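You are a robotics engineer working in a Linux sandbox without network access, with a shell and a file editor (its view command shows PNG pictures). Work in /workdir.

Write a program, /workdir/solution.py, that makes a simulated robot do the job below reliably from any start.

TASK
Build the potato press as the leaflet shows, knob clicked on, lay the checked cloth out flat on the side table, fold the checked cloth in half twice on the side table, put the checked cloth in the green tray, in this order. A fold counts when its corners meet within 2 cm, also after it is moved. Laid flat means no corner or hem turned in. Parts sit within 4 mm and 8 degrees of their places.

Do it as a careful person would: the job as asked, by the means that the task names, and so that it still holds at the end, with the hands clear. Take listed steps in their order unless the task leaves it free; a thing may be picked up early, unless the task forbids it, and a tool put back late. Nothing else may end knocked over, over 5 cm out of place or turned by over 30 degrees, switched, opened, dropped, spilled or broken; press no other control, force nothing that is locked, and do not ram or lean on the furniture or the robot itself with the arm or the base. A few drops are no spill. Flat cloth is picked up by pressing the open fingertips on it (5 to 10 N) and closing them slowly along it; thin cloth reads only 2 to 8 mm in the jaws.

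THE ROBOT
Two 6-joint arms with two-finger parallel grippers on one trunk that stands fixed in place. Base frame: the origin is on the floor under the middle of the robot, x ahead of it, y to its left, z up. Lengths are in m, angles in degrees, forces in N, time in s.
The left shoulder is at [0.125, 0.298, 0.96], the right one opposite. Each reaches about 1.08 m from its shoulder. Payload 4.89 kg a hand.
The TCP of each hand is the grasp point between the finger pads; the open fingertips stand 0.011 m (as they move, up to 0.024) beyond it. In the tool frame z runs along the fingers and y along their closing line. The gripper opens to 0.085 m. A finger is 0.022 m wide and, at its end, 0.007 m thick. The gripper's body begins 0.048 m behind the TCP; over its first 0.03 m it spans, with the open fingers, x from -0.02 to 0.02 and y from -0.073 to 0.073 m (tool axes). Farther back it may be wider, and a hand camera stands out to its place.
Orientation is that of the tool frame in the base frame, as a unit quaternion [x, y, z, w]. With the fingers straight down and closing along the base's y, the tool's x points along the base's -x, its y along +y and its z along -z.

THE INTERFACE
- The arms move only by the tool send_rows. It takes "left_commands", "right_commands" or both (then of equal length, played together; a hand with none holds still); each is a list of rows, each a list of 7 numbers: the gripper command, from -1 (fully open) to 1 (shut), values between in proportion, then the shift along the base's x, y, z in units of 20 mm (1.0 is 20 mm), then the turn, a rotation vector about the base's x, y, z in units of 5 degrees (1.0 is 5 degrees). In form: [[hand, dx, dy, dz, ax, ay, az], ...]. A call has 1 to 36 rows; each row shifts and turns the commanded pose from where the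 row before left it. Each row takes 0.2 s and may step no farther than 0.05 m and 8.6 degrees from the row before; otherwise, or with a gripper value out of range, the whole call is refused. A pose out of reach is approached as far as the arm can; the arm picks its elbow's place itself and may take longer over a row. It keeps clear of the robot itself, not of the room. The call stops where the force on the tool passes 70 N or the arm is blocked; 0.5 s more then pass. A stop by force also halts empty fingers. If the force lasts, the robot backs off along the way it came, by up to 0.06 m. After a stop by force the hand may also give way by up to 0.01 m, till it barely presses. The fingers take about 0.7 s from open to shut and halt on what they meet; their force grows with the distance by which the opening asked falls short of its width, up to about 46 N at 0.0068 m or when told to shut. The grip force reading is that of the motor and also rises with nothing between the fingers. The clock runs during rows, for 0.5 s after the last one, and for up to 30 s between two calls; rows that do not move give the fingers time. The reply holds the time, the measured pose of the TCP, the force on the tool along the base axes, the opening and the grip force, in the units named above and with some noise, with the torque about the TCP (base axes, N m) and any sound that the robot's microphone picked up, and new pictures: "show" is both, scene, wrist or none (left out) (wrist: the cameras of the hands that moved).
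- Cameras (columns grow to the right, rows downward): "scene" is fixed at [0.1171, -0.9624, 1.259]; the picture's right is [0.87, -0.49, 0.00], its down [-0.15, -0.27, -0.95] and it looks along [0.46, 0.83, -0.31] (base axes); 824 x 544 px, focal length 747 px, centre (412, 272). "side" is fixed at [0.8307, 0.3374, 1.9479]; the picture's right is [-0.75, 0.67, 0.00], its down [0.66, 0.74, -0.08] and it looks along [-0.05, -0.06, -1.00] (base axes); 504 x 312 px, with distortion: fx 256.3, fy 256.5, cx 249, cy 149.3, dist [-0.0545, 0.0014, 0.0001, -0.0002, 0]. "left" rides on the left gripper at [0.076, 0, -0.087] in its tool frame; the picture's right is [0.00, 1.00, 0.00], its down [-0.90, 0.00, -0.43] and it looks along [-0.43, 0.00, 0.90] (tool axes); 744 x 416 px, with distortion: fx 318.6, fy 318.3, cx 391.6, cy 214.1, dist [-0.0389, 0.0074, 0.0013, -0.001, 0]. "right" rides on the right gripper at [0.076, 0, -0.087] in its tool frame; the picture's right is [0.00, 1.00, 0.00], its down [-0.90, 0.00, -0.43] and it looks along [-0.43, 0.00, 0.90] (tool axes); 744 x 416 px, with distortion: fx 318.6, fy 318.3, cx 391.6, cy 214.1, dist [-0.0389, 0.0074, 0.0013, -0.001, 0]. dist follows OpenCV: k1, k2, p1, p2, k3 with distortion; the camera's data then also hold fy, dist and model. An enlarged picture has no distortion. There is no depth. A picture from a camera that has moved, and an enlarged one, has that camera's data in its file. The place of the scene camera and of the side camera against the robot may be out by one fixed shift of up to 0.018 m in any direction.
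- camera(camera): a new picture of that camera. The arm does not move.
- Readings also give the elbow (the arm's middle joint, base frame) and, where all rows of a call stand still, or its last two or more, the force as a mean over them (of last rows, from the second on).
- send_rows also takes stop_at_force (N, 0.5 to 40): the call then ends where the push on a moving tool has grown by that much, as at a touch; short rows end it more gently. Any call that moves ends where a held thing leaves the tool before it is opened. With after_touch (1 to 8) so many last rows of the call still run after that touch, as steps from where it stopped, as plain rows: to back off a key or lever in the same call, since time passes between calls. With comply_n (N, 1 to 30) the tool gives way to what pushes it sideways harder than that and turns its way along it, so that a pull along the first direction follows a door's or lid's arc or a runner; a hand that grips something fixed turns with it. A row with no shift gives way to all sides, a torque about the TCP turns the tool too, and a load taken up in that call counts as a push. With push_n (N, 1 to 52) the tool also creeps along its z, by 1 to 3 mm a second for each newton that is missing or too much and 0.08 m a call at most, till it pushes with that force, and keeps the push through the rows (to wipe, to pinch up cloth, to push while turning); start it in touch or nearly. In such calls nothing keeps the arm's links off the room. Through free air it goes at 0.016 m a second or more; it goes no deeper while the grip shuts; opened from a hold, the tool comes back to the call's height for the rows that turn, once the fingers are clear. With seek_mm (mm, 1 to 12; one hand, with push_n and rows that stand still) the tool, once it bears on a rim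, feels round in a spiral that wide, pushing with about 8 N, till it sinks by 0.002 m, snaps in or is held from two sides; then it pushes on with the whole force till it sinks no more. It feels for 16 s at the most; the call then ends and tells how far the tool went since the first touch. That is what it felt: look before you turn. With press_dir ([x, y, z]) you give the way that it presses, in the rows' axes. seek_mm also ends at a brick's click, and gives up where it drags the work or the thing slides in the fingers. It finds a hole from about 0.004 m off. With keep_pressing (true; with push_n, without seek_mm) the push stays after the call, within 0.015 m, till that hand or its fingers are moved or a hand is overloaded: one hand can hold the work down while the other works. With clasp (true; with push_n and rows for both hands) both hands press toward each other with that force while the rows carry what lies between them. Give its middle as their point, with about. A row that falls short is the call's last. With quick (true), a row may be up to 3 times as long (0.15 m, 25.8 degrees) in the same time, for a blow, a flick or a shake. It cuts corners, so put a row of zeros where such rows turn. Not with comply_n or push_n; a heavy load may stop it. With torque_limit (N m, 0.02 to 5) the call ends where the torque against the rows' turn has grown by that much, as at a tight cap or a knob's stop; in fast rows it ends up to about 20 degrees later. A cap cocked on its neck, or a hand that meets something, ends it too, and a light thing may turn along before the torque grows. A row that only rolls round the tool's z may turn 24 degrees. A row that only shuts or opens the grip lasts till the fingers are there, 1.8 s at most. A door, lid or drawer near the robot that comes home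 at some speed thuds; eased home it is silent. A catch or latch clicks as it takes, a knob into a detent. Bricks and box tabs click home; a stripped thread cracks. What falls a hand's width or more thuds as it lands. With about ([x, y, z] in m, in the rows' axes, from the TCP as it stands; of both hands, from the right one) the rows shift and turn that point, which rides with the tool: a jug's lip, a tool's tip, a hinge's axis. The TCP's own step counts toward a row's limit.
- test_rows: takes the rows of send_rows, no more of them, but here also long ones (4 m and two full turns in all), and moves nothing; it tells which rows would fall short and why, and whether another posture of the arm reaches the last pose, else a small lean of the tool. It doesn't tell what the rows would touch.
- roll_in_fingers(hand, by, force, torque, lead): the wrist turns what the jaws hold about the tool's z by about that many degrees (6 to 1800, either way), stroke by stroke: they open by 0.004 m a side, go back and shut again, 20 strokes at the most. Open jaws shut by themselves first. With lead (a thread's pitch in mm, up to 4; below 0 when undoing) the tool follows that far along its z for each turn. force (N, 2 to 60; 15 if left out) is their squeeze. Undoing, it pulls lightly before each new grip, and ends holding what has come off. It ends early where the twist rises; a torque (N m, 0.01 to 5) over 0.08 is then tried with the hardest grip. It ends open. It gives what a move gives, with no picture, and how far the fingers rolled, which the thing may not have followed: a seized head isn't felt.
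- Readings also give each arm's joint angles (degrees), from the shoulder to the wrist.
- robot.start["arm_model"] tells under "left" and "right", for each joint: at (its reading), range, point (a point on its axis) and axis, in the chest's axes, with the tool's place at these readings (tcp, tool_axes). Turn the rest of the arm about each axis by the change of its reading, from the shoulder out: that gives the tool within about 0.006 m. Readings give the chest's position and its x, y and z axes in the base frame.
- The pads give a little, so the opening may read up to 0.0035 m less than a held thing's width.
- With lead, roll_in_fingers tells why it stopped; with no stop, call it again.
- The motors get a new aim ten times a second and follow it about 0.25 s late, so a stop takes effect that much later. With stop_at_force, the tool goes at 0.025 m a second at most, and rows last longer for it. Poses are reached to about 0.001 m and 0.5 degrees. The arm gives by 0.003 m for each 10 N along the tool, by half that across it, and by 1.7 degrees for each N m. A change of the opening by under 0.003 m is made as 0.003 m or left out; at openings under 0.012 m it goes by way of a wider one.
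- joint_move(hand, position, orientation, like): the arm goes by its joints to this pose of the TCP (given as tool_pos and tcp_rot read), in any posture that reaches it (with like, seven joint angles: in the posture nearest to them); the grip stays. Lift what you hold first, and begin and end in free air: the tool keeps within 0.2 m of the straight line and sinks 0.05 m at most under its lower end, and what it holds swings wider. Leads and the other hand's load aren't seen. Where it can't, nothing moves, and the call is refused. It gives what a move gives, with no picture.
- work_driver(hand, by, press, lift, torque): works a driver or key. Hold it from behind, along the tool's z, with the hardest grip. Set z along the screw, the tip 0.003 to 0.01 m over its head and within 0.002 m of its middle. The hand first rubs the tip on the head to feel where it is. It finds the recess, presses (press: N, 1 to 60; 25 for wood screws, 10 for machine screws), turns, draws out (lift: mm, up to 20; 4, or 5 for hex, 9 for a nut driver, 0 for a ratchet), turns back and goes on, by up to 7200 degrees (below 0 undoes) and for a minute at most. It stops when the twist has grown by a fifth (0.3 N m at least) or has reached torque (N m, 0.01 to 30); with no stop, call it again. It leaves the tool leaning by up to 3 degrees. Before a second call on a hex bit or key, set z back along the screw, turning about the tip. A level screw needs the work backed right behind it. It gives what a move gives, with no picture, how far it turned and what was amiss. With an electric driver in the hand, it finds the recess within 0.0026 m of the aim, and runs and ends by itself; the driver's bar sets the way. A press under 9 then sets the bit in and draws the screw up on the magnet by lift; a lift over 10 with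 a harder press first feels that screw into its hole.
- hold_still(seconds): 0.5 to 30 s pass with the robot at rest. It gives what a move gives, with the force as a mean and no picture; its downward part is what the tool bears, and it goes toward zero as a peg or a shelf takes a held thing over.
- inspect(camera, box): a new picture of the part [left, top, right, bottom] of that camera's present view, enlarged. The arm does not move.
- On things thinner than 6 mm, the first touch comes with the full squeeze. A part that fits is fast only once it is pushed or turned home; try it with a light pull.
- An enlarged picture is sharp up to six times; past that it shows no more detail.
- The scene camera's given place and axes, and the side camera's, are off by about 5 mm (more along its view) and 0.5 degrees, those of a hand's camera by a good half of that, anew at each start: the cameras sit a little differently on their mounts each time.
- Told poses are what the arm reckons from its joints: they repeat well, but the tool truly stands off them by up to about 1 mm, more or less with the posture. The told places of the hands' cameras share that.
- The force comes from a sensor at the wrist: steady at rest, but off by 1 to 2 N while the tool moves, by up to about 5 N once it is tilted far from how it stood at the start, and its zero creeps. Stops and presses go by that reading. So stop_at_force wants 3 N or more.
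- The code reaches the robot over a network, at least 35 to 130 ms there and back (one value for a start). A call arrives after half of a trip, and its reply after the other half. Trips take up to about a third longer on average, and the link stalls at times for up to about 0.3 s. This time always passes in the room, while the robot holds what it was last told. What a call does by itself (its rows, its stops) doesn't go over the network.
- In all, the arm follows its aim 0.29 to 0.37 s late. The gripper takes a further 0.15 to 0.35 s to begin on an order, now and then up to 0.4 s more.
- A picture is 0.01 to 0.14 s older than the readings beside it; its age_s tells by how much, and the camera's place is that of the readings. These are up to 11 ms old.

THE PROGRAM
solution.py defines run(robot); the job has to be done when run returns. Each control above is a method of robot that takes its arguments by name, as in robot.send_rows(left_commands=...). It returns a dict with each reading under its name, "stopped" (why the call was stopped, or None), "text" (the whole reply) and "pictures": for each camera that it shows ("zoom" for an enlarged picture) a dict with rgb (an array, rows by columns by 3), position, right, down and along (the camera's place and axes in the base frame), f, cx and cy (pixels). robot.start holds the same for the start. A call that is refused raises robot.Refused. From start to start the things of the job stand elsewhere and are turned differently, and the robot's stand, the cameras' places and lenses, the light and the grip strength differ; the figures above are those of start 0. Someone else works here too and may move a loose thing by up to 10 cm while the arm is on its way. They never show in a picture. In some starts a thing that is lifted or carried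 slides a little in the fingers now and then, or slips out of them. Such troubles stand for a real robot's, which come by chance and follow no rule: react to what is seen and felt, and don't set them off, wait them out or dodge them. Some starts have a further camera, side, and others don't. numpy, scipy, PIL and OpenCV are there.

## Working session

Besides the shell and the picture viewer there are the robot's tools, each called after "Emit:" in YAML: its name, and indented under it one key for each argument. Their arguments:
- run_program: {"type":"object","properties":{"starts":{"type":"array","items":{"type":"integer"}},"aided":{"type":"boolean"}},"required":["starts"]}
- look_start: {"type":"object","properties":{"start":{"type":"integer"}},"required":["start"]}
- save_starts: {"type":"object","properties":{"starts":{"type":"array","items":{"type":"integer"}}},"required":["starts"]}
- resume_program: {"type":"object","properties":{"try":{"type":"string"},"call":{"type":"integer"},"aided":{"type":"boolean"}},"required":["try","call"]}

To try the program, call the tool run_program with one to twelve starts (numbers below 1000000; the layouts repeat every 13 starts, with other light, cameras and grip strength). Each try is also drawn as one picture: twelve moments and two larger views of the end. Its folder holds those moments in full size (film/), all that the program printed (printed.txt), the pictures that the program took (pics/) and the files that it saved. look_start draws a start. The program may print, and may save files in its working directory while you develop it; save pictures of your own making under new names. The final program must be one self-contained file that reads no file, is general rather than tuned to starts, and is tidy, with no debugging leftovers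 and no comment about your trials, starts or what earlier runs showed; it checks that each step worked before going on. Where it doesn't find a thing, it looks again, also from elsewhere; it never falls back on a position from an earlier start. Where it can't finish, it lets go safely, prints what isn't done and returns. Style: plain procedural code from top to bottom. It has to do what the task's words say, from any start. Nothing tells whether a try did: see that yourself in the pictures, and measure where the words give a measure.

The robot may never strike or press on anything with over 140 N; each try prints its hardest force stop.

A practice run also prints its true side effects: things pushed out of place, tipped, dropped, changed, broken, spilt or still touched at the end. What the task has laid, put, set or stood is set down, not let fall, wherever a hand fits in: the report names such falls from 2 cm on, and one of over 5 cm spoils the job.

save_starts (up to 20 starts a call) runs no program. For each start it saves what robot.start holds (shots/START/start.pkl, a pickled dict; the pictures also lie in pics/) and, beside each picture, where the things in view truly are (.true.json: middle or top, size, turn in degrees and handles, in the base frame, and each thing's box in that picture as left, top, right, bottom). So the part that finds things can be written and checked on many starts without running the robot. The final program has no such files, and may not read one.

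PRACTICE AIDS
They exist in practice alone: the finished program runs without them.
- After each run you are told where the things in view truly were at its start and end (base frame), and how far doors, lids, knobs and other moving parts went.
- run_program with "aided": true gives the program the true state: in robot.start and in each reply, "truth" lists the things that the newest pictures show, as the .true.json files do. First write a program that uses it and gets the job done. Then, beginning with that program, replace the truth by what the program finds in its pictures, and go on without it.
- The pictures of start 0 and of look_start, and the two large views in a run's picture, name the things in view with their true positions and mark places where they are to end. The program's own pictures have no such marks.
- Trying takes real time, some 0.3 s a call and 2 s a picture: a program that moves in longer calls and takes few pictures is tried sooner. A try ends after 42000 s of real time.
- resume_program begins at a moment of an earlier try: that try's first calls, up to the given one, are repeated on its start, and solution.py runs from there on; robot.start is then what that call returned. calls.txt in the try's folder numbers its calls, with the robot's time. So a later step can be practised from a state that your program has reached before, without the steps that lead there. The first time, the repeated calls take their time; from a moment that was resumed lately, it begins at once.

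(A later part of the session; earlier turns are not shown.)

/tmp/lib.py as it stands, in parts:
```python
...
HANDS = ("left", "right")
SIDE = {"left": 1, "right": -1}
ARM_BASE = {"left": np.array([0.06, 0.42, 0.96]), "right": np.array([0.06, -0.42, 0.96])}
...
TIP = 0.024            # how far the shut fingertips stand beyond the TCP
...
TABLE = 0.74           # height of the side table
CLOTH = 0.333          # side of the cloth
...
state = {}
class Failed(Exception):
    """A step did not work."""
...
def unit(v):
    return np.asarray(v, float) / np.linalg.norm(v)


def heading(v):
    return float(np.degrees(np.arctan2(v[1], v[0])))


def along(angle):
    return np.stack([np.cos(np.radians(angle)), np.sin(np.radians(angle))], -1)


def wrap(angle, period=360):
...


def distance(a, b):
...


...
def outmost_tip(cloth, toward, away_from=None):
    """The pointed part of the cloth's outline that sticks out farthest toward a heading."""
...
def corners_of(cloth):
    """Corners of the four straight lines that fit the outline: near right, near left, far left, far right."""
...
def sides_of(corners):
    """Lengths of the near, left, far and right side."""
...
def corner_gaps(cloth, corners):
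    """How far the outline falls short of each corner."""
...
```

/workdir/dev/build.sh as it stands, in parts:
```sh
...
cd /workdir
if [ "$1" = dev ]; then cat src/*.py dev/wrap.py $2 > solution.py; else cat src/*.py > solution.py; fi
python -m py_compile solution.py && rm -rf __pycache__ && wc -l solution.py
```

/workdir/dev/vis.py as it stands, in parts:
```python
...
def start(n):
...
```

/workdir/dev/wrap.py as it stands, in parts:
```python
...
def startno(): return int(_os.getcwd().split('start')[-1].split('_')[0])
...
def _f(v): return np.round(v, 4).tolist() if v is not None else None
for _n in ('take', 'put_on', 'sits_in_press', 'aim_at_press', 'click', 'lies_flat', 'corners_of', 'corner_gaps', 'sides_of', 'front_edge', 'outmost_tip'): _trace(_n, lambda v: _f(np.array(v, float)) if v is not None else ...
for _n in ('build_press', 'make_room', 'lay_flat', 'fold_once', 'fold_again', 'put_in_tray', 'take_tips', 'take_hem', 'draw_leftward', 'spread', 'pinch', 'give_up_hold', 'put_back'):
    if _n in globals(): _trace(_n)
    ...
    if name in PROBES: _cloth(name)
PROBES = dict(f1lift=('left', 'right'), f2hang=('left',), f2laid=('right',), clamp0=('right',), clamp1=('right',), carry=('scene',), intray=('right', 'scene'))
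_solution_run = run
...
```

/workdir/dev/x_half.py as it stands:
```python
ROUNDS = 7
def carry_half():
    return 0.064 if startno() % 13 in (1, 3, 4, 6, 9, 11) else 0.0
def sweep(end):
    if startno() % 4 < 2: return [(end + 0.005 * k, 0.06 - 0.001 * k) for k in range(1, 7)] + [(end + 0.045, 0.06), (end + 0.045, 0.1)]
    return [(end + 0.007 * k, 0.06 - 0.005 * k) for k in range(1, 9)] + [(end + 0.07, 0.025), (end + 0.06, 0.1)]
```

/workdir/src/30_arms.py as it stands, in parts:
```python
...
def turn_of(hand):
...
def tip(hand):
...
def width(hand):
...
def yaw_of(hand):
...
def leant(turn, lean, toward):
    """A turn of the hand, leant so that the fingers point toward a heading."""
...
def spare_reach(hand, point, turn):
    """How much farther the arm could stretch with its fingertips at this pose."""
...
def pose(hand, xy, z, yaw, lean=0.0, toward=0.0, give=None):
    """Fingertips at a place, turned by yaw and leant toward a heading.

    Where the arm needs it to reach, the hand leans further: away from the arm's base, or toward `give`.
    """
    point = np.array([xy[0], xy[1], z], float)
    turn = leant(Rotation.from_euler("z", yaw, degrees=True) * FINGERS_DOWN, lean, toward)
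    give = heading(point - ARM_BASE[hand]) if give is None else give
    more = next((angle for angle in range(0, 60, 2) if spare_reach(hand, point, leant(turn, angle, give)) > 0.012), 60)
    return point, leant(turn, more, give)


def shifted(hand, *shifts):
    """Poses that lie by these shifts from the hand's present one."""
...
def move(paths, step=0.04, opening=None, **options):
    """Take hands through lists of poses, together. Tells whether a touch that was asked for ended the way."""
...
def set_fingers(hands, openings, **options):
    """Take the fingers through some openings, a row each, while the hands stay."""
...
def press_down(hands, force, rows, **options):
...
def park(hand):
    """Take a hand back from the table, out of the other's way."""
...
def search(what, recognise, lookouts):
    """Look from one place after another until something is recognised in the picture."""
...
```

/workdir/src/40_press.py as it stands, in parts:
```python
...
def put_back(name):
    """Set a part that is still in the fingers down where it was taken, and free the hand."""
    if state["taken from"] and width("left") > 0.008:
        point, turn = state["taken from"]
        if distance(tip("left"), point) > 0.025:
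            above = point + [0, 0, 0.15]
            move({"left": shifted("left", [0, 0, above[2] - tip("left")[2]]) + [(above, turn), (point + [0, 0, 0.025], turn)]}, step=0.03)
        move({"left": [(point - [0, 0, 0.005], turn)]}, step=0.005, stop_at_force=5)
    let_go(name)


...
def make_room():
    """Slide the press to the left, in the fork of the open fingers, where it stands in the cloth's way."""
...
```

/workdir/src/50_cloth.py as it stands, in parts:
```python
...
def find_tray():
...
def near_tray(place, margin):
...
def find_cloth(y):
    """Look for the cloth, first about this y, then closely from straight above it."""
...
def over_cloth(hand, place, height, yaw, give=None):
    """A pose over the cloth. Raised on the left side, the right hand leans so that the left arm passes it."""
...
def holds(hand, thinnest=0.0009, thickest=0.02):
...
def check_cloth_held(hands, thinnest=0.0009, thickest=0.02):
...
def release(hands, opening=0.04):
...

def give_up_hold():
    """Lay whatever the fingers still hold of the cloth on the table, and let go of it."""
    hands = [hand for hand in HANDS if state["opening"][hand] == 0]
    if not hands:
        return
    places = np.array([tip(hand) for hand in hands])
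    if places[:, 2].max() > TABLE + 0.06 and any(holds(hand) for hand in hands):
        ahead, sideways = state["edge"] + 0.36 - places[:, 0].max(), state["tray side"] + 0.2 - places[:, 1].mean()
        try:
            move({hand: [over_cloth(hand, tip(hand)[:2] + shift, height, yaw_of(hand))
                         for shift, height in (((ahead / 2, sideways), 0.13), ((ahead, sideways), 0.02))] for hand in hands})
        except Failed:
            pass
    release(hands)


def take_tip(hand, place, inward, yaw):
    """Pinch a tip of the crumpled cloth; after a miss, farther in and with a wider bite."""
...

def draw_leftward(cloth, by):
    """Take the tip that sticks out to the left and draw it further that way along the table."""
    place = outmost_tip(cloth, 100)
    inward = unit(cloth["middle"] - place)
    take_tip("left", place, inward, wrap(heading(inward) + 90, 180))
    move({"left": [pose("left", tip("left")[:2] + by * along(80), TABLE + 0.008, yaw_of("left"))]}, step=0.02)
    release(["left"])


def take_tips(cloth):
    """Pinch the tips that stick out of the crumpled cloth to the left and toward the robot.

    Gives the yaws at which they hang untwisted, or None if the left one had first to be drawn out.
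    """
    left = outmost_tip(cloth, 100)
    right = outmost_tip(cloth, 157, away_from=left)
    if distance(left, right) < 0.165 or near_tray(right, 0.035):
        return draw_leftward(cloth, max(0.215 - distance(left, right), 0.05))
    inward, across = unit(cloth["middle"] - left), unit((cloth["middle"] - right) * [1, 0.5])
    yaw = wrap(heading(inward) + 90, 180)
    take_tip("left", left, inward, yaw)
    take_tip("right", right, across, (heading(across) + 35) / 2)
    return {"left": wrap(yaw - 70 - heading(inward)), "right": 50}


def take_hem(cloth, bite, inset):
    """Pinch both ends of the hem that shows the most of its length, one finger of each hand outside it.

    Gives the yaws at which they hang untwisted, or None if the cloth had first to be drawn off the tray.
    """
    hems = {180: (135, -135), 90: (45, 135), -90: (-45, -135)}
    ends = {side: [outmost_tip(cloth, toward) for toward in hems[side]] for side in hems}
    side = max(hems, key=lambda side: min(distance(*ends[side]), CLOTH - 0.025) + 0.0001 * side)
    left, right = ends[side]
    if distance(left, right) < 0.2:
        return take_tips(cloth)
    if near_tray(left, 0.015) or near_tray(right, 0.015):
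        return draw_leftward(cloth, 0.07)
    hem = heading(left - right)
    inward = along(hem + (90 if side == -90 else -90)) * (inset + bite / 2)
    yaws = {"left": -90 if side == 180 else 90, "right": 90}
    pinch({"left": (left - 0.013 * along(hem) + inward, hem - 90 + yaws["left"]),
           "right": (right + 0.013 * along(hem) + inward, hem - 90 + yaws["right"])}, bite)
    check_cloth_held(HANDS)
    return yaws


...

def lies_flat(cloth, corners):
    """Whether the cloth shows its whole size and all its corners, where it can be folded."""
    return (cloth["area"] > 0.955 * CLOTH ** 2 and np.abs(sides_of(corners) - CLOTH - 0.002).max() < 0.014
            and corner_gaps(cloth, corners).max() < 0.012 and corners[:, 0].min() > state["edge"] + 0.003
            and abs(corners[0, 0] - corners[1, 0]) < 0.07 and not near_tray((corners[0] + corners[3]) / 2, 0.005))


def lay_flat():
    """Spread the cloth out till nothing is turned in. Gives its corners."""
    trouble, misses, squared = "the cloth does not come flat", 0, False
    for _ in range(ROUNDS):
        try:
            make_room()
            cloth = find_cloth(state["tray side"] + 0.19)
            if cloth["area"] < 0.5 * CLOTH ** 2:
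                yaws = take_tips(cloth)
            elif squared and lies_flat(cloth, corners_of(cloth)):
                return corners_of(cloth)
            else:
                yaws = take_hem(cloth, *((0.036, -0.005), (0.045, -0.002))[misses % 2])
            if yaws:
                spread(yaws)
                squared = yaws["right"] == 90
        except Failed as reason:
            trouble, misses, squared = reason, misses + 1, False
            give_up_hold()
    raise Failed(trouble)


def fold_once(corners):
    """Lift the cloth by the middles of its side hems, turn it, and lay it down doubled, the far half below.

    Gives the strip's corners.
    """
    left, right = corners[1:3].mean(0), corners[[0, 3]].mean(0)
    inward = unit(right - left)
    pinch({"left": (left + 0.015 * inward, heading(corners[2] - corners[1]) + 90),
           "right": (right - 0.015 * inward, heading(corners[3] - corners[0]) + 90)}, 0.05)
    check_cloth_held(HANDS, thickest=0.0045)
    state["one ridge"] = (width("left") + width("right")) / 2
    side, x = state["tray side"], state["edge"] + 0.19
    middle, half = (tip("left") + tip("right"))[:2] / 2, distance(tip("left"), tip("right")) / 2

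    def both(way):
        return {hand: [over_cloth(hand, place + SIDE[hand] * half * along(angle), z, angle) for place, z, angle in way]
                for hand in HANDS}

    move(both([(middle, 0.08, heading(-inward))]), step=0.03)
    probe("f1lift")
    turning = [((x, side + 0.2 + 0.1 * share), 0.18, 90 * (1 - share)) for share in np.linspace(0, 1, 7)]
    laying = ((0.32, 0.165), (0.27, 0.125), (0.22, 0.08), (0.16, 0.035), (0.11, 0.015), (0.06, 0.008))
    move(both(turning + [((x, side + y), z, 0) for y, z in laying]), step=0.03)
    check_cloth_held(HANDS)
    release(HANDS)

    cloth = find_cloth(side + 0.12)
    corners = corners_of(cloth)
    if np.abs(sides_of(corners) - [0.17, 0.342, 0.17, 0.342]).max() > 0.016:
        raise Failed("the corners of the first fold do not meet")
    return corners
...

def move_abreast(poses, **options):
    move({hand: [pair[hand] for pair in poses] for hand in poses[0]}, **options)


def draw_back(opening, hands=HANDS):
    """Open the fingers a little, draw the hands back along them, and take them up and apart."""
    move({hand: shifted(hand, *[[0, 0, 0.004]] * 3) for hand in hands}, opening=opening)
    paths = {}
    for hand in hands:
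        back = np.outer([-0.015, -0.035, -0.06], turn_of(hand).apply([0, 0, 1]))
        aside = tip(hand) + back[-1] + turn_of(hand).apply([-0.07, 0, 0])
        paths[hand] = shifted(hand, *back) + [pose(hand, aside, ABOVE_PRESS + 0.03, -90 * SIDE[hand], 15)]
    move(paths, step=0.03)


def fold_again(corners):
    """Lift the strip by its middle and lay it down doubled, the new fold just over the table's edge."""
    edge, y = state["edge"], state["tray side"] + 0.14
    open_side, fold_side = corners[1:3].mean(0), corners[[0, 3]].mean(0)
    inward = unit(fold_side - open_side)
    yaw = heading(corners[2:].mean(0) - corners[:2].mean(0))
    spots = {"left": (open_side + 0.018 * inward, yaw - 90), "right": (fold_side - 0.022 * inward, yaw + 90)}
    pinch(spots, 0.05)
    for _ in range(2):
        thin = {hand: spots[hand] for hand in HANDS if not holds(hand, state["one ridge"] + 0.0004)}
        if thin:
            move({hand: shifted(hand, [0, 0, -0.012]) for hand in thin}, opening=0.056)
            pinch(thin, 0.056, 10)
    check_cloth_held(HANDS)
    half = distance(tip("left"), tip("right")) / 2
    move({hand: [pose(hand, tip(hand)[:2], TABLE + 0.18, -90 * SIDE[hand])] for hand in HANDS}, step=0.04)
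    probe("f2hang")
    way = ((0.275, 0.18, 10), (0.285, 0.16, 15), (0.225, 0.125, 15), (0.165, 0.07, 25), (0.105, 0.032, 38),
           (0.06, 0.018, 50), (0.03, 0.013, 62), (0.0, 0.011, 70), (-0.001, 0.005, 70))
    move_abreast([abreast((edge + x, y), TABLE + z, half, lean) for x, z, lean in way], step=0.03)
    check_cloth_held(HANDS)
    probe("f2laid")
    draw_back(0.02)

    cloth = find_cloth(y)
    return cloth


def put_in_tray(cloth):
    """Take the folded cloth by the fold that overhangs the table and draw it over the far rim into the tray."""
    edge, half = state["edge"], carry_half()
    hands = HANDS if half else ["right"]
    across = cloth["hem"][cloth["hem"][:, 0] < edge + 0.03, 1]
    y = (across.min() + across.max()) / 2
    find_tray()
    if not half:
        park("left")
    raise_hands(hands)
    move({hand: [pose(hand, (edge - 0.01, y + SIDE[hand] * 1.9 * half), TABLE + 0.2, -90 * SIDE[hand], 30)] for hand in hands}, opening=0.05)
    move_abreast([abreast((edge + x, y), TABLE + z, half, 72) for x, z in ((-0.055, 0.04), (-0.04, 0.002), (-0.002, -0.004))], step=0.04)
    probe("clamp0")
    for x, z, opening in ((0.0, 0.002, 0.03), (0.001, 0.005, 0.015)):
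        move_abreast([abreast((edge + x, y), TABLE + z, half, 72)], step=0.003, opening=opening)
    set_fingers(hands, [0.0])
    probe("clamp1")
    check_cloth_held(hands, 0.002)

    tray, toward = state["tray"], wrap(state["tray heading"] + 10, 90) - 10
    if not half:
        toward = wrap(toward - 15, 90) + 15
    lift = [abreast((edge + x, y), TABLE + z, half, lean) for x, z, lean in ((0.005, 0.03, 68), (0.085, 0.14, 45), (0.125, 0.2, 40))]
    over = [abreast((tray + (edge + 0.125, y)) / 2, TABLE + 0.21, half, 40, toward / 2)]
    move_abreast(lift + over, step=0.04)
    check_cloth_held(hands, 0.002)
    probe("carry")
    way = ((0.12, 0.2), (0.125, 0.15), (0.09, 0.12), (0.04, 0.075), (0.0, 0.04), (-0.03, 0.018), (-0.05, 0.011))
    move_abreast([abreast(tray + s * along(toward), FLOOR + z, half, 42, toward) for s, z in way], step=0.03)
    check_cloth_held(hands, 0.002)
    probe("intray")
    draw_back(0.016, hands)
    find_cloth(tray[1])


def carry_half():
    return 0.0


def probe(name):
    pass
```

```bash
cd /workdir && cp -r src /tmp/src_017 && python - <<'E'
import re
p='src/50_cloth.py'; s=open(p).read()
def sub(name, new):
    global s
    m=re.search(r'^def %s\(.*?(?=^def |\Z)'%name, s, re.S|re.M); assert m, name
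    s=s[:m.start()]+(new.strip('\n')+'\n\n\n' if new else '')+s[m.end():]

sub('pinch','''
def gather(hands, bite, force):
    """Shut the fingertips slowly along the cloth while they press on it, and lift what they have gathered."""
    set_fingers(hands, [bite, bite, *np.arange(bite - 0.005, 0.0115, -0.005), 0, 0, 0], push_n=force, press_dir=[0, 0, -1])
    move({hand: shifted(hand, [0, 0, 0.02]) for hand in hands}, step=0.02)


def pinch(spots, bite, force=7):
    """Set the open fingertips on the cloth and pinch it up. spots: place and yaw by hand."""
    paths = {}
    for hand, (place, yaw) in spots.items():
        outward = yaw if abs(wrap(yaw - heading(place - ARM_BASE[hand][:2]))) < 90 else yaw + 180
        heights = (0.12 if tip(hand)[2] > TABLE + 0.06 else 0.032, 0.032, 0.005)
        paths[hand] = [over_cloth(hand, place, height, yaw, outward) for height in heights]
    move({hand: path[:1] for hand, path in paths.items()}, opening=bite)
    move({hand: path[1:2] for hand, path in paths.items()}, step=0.023)
    move({hand: path[2:] for hand, path in paths.items()}, step=0.005, stop_at_force=12)
    if any(tip(hand)[2] > TABLE + 0.018 for hand in spots):
        raise Failed("the fingers met something over the cloth")
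    gather(spots, bite, force)


def undo_pinch(hand, bite):
    """Press the shut fingertips on the table and open them there, which draws the pinched cloth out flat."""
    move({hand: shifted(hand, [0, 0, TABLE + 0.005 - tip(hand)[2]])}, step=0.01)
    set_fingers([hand], [0, 0, *np.arange(0.015, bite, 0.005), bite], push_n=7, press_dir=[0, 0, -1])
''')
sub('give_up_hold','''
def give_up_hold():
    """Lay whatever the fingers still hold of the cloth on the table, and let go of it."""
    hands = [hand for hand in HANDS if state["opening"][hand] == 0]
    if not hands:
        return
    places = np.array([tip(hand) for hand in hands])
    if places[:, 2].max() > TABLE + 0.06 and any(holds(hand) for hand in hands):
        ahead, sideways = state["edge"] + 0.32 - places[:, 0].max(), state["tray side"] + 0.2 - places[:, 1].mean()
        try:
            move({hand: [over_cloth(hand, tip(hand)[:2] + shift, height, yaw_of(hand))
                         for shift, height in (((ahead / 2, sideways), 0.13), ((ahead, sideways), 0.02))] for hand in hands})
        except Failed:
            pass
    release(hands)
''')
sub('draw_leftward','''
def draw_out(cloth, by):
    """Draw the cloth's left tip further to the left; where there is no room for that, draw its right tip near."""
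    place = outmost_tip(cloth, 100)
    goal = place + by * along(80 if place[0] < state["edge"] + 0.28 else 110)
    if goal[1] > state["tray side"] + 0.45:
        place, goal = outmost_tip(cloth, -135), np.array([state["edge"] + 0.1, state["tray side"] + 0.07])
    inward = unit(cloth["middle"] - place)
    take_tip("left", place, inward, wrap(heading(inward) + 90, 180))
    move({"left": [pose("left", goal + tip("left")[:2] - place, TABLE + 0.008, yaw_of("left"))]}, step=0.02)
    release(["left"])
''')
s=s.replace("return draw_leftward(cloth, max(0.215 - distance(left, right), 0.05))","return draw_out(cloth, max(0.215 - distance(left, right), 0.05))").replace("return draw_leftward(cloth, 0.07)","return draw_out(cloth, 0.07)")
s=s.replace('''    if distance(left, right) < 0.165 or near_tray(right, 0.035):''','''    if distance(left, right) < 0.165 or near_tray(right, 0.035) or right[0] > state["edge"] + 0.28:''')
s=s.replace("Gives the yaws at which they hang untwisted, or None if the left one had first to be drawn out.","Gives the yaws at which they hang untwisted, or None if one had first to be drawn out.")
s=s.replace("hems = {180: (135, -135), 90: (45, 135), -90: (-45, -135)}","hems = {180: (135, -135), -90: (-45, -135)}")
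s=s.replace('"""Pinch both ends of the hem that shows the most of its length, one finger of each hand outside it.','"""Pinch both ends of the near or the right hem, whichever shows more of its length, a finger outside it.')
s=s.replace("min(distance(*ends[side]), CLOTH - 0.025) + 0.0001 * side)","min(distance(*ends[side]), CLOTH - 0.025) + 0.00005 * side)")
sub('spread','''
def spread(yaws, low):
    """Hang the cloth before the table, stretch it, draw it up over the edge and let go of it on the way.

    Let go from above, the held corners fall flat; let go low, the fingers sweep a doubled hem open.
    """
    edge = state["edge"]
    half = np.clip(distance(tip("left"), tip("right")) / 2, 0.095, 0.13)
    y = state["tray side"] + 0.03 + CLOTH / 2

    def both(way):
        return {hand: [pose(hand, (edge + x, y + SIDE[hand] * half), TABLE + z, yaws[hand]) for x, z in way] for hand in HANDS}

    lift = {hand: [over_cloth(hand, tip(hand)[:2] - [0.03, 0], 0.16, yaws[hand])] for hand in HANDS}
    move({hand: lift[hand] + path for hand, path in both(((0.025, 0.34), (-0.055, 0.32))).items()})
    check_cloth_held(HANDS)
    wider = {hand: shifted(hand, [0, SIDE[hand] * (0.16 - half), 0]) for hand in HANDS}
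    taut = move(wider, step=0.005, stop_at_force=4)
    check_cloth_held(HANDS)
    half = (tip("left")[1] - tip("right")[1]) / 2 - 0.001 * taut
    y = min(y, state["tray side"] + 0.075 + half)
    if low:
        move(both(((-0.045, 0.1), (0.045, 0.04), (0.305, 0.015), (0.325, 0.007))))
        check_cloth_held(HANDS)
        set_fingers(HANDS, [0.025])
        move(both(((0.34, 0.009), (0.36, 0.012), (0.365, 0.027), (0.345, 0.08))))
    else:
        end = 0.305 if half > 0.14 else 0.315
        move(both(((-0.045, 0.11), (0.045, 0.065), (end - 0.05, 0.065), (end, 0.06))))
        check_cloth_held(HANDS)
        creeping = [(end + 0.005 * row, 0.06 - 0.001 * row) for row in range(1, 7)]
        move(both(creeping + [(end + 0.045, 0.06), (end + 0.045, 0.1)]), opening=0.02)
''')
sub('sweep','''
def smooth_far_corners(corners):
    """Stroke the two far corners outward with shut fingers and press them flat."""
    places = {"left": corners[2], "right": corners[3]}
    outward = {hand: unit(places[hand] - corners.mean(0)) for hand in HANDS}
    way = ((0.06, 0.14), (0.06, 0.06), (0.05, 0.014), (0.03, 0.01), (0.02, 0.006), (0.011, 0.0045))
    move({hand: [pose(hand, places[hand] - back * outward[hand], TABLE + z, heading(outward[hand]) - 90 * SIDE[hand])
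                 for back, z in way] for hand in HANDS}, opening=0.0)
    press_down(HANDS, 5, 8)
    move({hand: shifted(hand, [0, 0, 0.02], [0, 0, 0.08]) for hand in HANDS})
''')
sub('lies_flat','''
def lies_square(cloth, corners):
    """Whether the cloth shows its whole size, and lies where it can be folded."""
    return (cloth["area"] > 0.955 * CLOTH ** 2 and np.abs(sides_of(corners) - CLOTH - 0.002).max() < 0.014
            and corners[:, 0].min() > state["edge"] + 0.003 and abs(corners[0, 0] - corners[1, 0]) < 0.05
            and corners[:, 0].max() < state["edge"] + 0.4 and corners[:, 1].min() < state["tray side"] + 0.08
            and not near_tray((corners[0] + corners[3]) / 2, 0.005))
''')
sub('lay_flat','''
def lay_flat():
    """Spread the cloth out till nothing is turned in. Gives its corners."""
    trouble, misses, low, strokes = "the cloth does not come flat", 0, True, None
    for _ in range(ROUNDS):
        try:
            make_room()
            cloth = find_cloth(state["tray side"] + 0.19)
            corners = corners_of(cloth) if cloth["area"] > 0.5 * CLOTH ** 2 else None
            if strokes is not None and corners is not None and lies_square(cloth, corners):
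                gaps = corner_gaps(cloth, corners)
                if strokes > 0 and gaps.max() < 0.012:
                    return corners
                if strokes < 2 and gaps[:2].max() < 0.012:
                    smooth_far_corners(corners)
                    strokes += 1
                    continue
            strokes = None
            yaws = take_tips(cloth) if corners is None else take_hem(cloth, *((0.036, -0.005), (0.045, -0.002))[misses % 2])
            if yaws and yaws["right"] == 90:
                low = not low and max(width(hand) for hand in HANDS) > 0.002
                spread(yaws, low)
                strokes = 0 if low else 1
            elif yaws:
                spread(yaws, False)
        except Failed as reason:
            trouble, misses, strokes = reason, misses + 1, None
            give_up_hold()
    raise Failed(trouble)
''')
open('/tmp/new_fold_once.py','w').write(re.search(r'^def fold_once\(.*?(?=^def )', s, re.S|re.M).group(0).replace('def fold_once','def fold_once_turned'))
sub('fold_once','''
def fold_once(corners):
    """Lift the cloth by the middles of its near and far hems and lay it down doubled. Gives the strip's corners."""
    near, far = corners[:2].mean(0), corners[2:].mean(0)
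    inward = unit(far - near)
    pinch({"left": (far - 0.016 * inward, heading(corners[2] - corners[3]) - 90),
           "right": (near + 0.015 * inward, heading(corners[1] - corners[0]) - 90)}, 0.05)
    check_cloth_held(HANDS, thickest=0.0045)
    state["one ridge"] = min(width("left"), width("right"))
    side, half = state["tray side"], distance(tip("left"), tip("right")) / 2
    move({hand: [over_cloth(hand, tip(hand)[:2], 0.08, yaw_of(hand))] for hand in HANDS}, step=0.03)
    way = ((0.21, 0.18), (0.31, 0.18), (0.32, 0.155), (0.27, 0.125), (0.22, 0.08), (0.16, 0.035), (0.11, 0.015), (0.06, 0.008))
    move({hand: [over_cloth(hand, (state["edge"] + 0.19 + SIDE[hand] * half, side + y), z, 0) for y, z in way]
          for hand in HANDS}, step=0.03)
    check_cloth_held(HANDS)
    release(HANDS)

    cloth = find_cloth(side + 0.12)
    corners = corners_of(cloth)
    if np.abs(sides_of(corners) - [0.17, 0.342, 0.17, 0.342]).max() > 0.016:
        raise Failed("the corners of the first fold do not meet")
    return corners
''')
sub('abreast',''); sub('move_abreast',''); sub('draw_back',''); sub('carry_half','')
sub('fold_again','''
def fold_again(corners):
    """Lift the strip by its middle and lay it down doubled, the new fold just over the table's edge."""
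    edge, y = state["edge"], state["tray side"] + 0.105
    open_side, fold_side = corners[1:3].mean(0), corners[[0, 3]].mean(0)
    inward = unit(fold_side - open_side)
    yaw = heading(corners[2:].mean(0) - corners[:2].mean(0))
    pinch({"left": (open_side + 0.018 * inward, yaw - 90), "right": (fold_side - 0.022 * inward, yaw + 90)}, 0.05, second_force())
    for force in (10, 13):
        if not holds("left", state["one ridge"] + 0.0003):
            undo_pinch("left", 0.05)
            probe("undone")
            gather(["left"], 0.05, force)
    check_cloth_held(["left"], state["one ridge"] + 0.0003)
    check_cloth_held(["right"])
    half = distance(tip("left"), tip("right")) / 2

    def both(way, aside=0.0):
        return {hand: [pose(hand, (edge + x, y + SIDE[hand] * (half + aside)), TABLE + z, -90 * SIDE[hand], lean)
                       for x, z, lean in way] for hand in HANDS}

    move({hand: [pose(hand, tip(hand)[:2], TABLE + 0.18, -90 * SIDE[hand])] for hand in HANDS}, step=0.04)
    probe("f2hang")
    move(both(((0.275, 0.18, 10), (0.285, 0.16, 15), (0.225, 0.125, 15), (0.165, 0.07, 25), (0.105, 0.032, 38),
               (0.06, 0.018, 50), (0.03, 0.013, 62), (0.0, 0.011, 70), (-0.001, 0.005, 70))), step=0.03)
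    check_cloth_held(HANDS)
    probe("f2laid")
    move(both([(-0.003, 0.008, 70)] * 3), opening=0.018)
    move(both([(-0.003, 0.008, 70)], 0.045), step=0.015)
    move(both(((0.003, 0.022, 70), (0.06, 0.06, 55), (0.12, 0.12, 30), (0.12, 0.17, 10)), 0.05), step=0.03)

    cloth = find_cloth(y)
    return cloth
''')
sub('put_in_tray','''
def put_in_tray(cloth):
    """Take the folded cloth by the fold that overhangs the table and draw it over the far rim into the tray."""
    edge = state["edge"]
    across = cloth["hem"][cloth["hem"][:, 0] < edge + 0.03, 1]
    y = (across.min() + across.max()) / 2
    find_tray()
    park("left")

    def take_right(way, **options):
        move({"right": [pose("right", place, TABLE + z, toward + 90, lean, toward) for place, z, lean, toward in way]}, **options)

    take_right([((edge - 0.01, y), 0.2, 30, 0)], opening=0.05)
    take_right([((edge + x, y), z, 72, 0) for x, z in ((-0.055, 0.04), (-0.04, 0.002), (-0.002, -0.004))])
    probe("clamp0")
    for x, z, opening in ((0.0, 0.002, 0.03), (0.001, 0.005, 0.015)):
        take_right([((edge + x, y), z, 72, 0)], step=0.003, opening=opening)
    set_fingers(["right"], [0.0])
    probe("clamp1")
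    check_cloth_held(["right"], 0.002)

    tray, toward = state["tray"], wrap(state["tray heading"] - 15, 90) + 15
    lift = [((edge + x, y), z, lean, 0) for x, z, lean in ((0.005, 0.03, 68), (0.085, 0.14, 45), (0.125, 0.2, 40))]
    take_right(lift + [((tray + (edge + 0.125, y)) / 2, 0.21, 40, toward / 2)])
    check_cloth_held(["right"], 0.002)
    probe("carry")
    take_right([(tray + ahead * along(toward), z, lean, toward) for ahead, z, lean in tray_way()], step=0.03)
    check_cloth_held(["right"], 0.002)
    probe("intray")
    move({"right": shifted("right", *[[0, 0, 0.004]] * 3)}, opening=0.016)
    move({"right": shifted("right", *np.outer([-0.015, -0.035, -0.09], turn_of("right").apply([0, 0, 1])))}, step=0.03)
    find_cloth(tray[1])


def tray_way():
    return ((0.12, 0.204, 42), (0.125, 0.154, 42), (0.09, 0.124, 42), (0.04, 0.079, 42), (0.0, 0.044, 42), (-0.03, 0.022, 42), (-0.05, 0.015, 42))


def second_force():
    return 7
''')
open(p,'w').write(s)

p='src/30_arms.py'; s=open(p).read()
s=s.replace("for angle in range(0, 60, 2) if spare_reach(hand, point, leant(turn, angle, give)) > 0.012), 60)","for angle in range(0, 44, 2) if spare_reach(hand, point, leant(turn, angle, give)) > 0.012), 44)")
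open(p,'w').write(s)
p='src/40_press.py'; s=open(p).read()
s=s.replace('''    if state["taken from"] and width("left") > 0.008:
''','''    if state["taken from"]:
        set_fingers(["left"], [0.0] * 4)
    if state["taken from"] and width("left") > 0.008:
''')
open(p,'w').write(s)
p='dev/wrap.py'; s=open(p).read()
s=s.replace("'lies_flat'","'lies_square'").replace("'draw_leftward'","'draw_out', 'smooth_far_corners', 'undo_pinch'")
s=s.replace("PROBES = dict(f1lift=('left', 'right'), f2hang=('left',), f2laid=('right',), clamp0=('right',), clamp1=('right',), carry=('scene',), intray=('right', 'scene'))","PROBES = dict(undone=('left',), f2hang=('left',), f2laid=('right',), clamp0=('right',), clamp1=('right',), carry=('scene',), intray=('right', 'scene'))")
open(p,'w').write(s)
open('dev/x_half.py','w').write('ROUNDS = 8\n'+open('/tmp/new_fold_once.py').read()+'''
_fold_once = fold_once
def fold_once(c): return fold_once_turned(c) if startno() in (92, 99) else _fold_once(c)
def second_force(): return 10 if startno() % 2 or startno() == 92 else 7
''')
E
dev/build.sh dev dev/x_half.py; cat dev/mock2.py | head -70
```

```text
1163 solution.py
"""dry run of the whole program: kinematics only, perception patched"""
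import sys, pickle, json, numpy as np, os, glob
sys.path.insert(0,'/workdir/dev')
from vis import start
exec(''.join(open(f).read() for f in sorted(glob.glob('/workdir/src/*.py'))))
class Robot:
    class Refused(Exception): pass
    def __init__(s, n):
        s.start, s.T = start(n); s.r = dict(s.start, stopped=None, text='snap'); s.calls = 0; s.worst = {}
    def send_rows(s, left_commands=None, right_commands=None, **kw):
        r = s.r = dict(s.r, stopped=None); s.calls += 1
        f = sys._getframe(1); who = []
        while f: who.append(f.f_code.co_name); f = f.f_back
        who = [w for w in who if w not in ('send', 'move', 'move_abreast', 'set_fingers') and w[0] != '<']
        if left_commands and right_commands: assert len(left_commands) == len(right_commands)
        for h, rows in (('left', left_commands), ('right', right_commands)):
            if not rows: continue
            assert 1 <= len(rows) <= 36; json.dumps(rows)
            p = np.array(r[h + '_tool_pos']); R = Rotation.from_quat(r[h + '_tcp_rot'])
            for w in rows:
                assert -1 <= w[0] <= 1 and np.linalg.norm(w[1:4]) * .02 <= .05 + 1e-9 and np.linalg.norm(w[4:]) * 5 <= 8.6, w
                p = p + np.array(w[1:4]) * .02; R = Rotation.from_rotvec(np.array(w[4:]) * 5, degrees=True) * R
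                sl = spare_reach(h, p + R.apply([0, 0, TIP]), R); lean = np.degrees(np.arccos(min(1, -R.apply([0, 0, 1])[2])))
                k = (who[0], h[0]); o = s.worst.get(k, (1, 0)); s.worst[k] = (min(o[0], sl), max(o[1], lean))
            if who[0] == 'put_on' and 'stop_at_force' in kw and (s.__dict__.update(tg=not s.__dict__.get('tg', False)) or not s.tg): p[2] += 0.008; r['stopped'] = 'asked'
            r[h + '_tool_pos'] = p.tolist(); r[h + '_tcp_rot'] = R.as_quat().tolist()
            held = PARTS[s.part]['width'] if 'build_press' in who else 0.004
            r[h + '_grip_width'] = max(held, (1 - rows[-1][0]) * .0425)
        r['clock'] += 0.5 + 0.2 * len(left_commands or right_commands)
        return r
    def camera(s, camera): return dict(s.r, pictures={camera: s.start['pictures'][camera]})
    def inspect(s, camera, box):
        assert box[0] < box[2] and box[1] < box[3], box; json.dumps(box)
        return dict(s.r, pictures={'zoom': s.start['pictures'][camera]})
NM=dict(beaker='press beaker',sieve='press sieve',plunger='press plunger',lid='guide lid',knob='press knob')
def spot(p, name, rise=0, near=None, avoid=()):
    if rise == 0 and name in PARTS and sys._getframe(1).f_locals.get('name') == name: R.part = name
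    return np.array(R.T[NM.get(name, 'press beaker') if rise == 0 else 'press beaker']['centre'][:2]), 1
def outline(p, name, m, rise=0, search=0): return np.array(m), 1, None
def mount_error(v, m): return np.zeros(6), 0
def front_edge(p): return 0.594
def tray_in(p): t = R.T['cloth tray']; return np.array(t['top'][:2]), t['yaw']
def poly(P):
    P = np.array(P); hem = np.concatenate([np.linspace(a, b, 300) for a, b in zip(P, np.roll(P, -1, 0))])
    return dict(hem=hem, cover=np.full(len(hem), .25), area=cv2.contourArea(P.astype(np.float32)), middle=P.mean(0))
def box(x, y, a, b): return poly([(x, y), (x, y + b), (x + a, y + b), (x + a, y)])
def cloth_in(p, z=0):
    f = sys._getframe(1); who = []
    while f: who.append(f.f_code.co_name); f = f.f_back
    s = state['tray side']
    if 'fold_once' in who: return box(0.615, s + 0.04, 0.34, 0.17)
    if 'fold_again' in who: return box(0.575, s + 0.055, 0.168, 0.17)
    if 'put_in_tray' in who: return box(*(state['tray'] - 0.085), 0.17, 0.17)
    R.looks += 1
    if R.looks <= 2:
        C = np.array(R.T['checked cloth']['own_corners'])[:, :2]
        if distance(C[0], C[3]) < 0.18: C[3] += 0.11 * along(70)
        return poly(C)
    return box(0.617, s + 0.022, 0.333, 0.333)
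for n in (map(int, sys.argv[1:]) if sys.argv[1:] else range(13)):
    R = Robot(n); R.looks = 0; R.part = 'lid'; state.clear(); run(R)
    print(n, 'calls', R.calls, 't %.0f' % R.r['clock'], 'side %.3f' % state['tray side'], 'hd', state['tray heading'], ' '.join('%s.%s:%d/%d' % (k[0], k[1], v[0] * 1000, v[1]) for k, v in R.worst.items() if v[0] < 0.004 or (v[1] > 3 and k[0] in ('take', 'put_on', 'aim_at_press', 'pinch', 'look_over'))))
```

```bash
cd /workdir && python - <<'E'
p='dev/mock2.py'; s=open(p).read()
s=s.replace("o = s.worst.get(k, (1, 0)); s.worst[k] = (min(o[0], sl), max(o[1], lean))","o = s.worst.get(k, (1, 0, 1, 1)); s.worst[k] = (min(o[0], sl), max(o[1], lean), min(o[2], 0.816 - sl), min(o[3], fz(h, p + R.apply([0, 0, TIP]), R)))")
s=s.replace("class Robot:","""def fz(hand, point, turn):
    fingers = turn.apply([0, 0, 1]); wrist = point - (0.242 + TIP) * fingers - ARM_BASE[hand]
    swing = heading(wrist) + SIDE[hand] * np.degrees(np.arcsin(0.134 / np.hypot(*wrist[:2])))
    e = wrist - 0.1 * unit(np.cross(fingers, np.append(along(swing + 90), 0))) + ARM_BASE[hand]
    return e[2] - TABLE if e[0] > 0.52 else 1
class Robot:""")
s=s.replace("else 0.004","else 0.005 if 'fold_again' in who else 0.004").replace("'move_abreast'","'take_right'")
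s=s.replace("'%s.%s:%d/%d' % (k[0], k[1], v[0] * 1000, v[1]) for k, v in R.worst.items() if v[0] < 0.004 or (v[1] > 3 and k[0] in ('take', 'put_on', 'aim_at_press', 'pinch', 'look_over'))","'%s.%s:%d/%d/d%d/z%d' % (k[0], k[1], v[0] * 1000, v[1], v[2] * 1000, v[3] * 1000) for k, v in R.worst.items() if v[0] < 0.003 or v[2] < 0.335 or v[3] < 0.15")
s=s.replace("'hd', state['tray heading'], ","")
open(p,'w').write(s)
E
python dev/mock2.py 2>&1 | cut -c1-250
```

```text
0 calls 148 t 270 side -0.033 make_room.l:2/45/d726/z218
1 calls 148 t 271 side -0.033 put_in_tray.r:107/72/d465/z149
2 calls 148 t 271 side -0.026 put_in_tray.r:106/72/d464/z146
3 calls 148 t 271 side -0.007 
4 calls 148 t 273 side 0.063 fold_again.l:110/70/d319/z240
5 calls 148 t 271 side 0.013 
6 calls 148 t 271 side 0.029 fold_again.l:101/70/d332/z240
7 calls 148 t 274 side 0.063 make_room.l:2/45/d700/z206 fold_again.l:110/70/d318/z240
8 calls 148 t 270 side -0.020 make_room.l:2/45/d753/z217
9 calls 148 t 271 side 0.038 make_room.l:2/45/d725/z210 fold_again.l:104/70/d328/z240 put_in_tray.r:95/72/d487/z149
10 calls 148 t 272 side 0.041 make_room.l:2/45/d723/z210 fold_again.l:104/70/d327/z240
11 calls 148 t 276 side 0.046 fold_again.l:106/70/d325/z240
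12 calls 140 t 245 side 0.030 make_room.l:2/45/d719/z211 fold_again.l:102/70/d332/z240 put_in_tray.r:32/72/d487/z146
```

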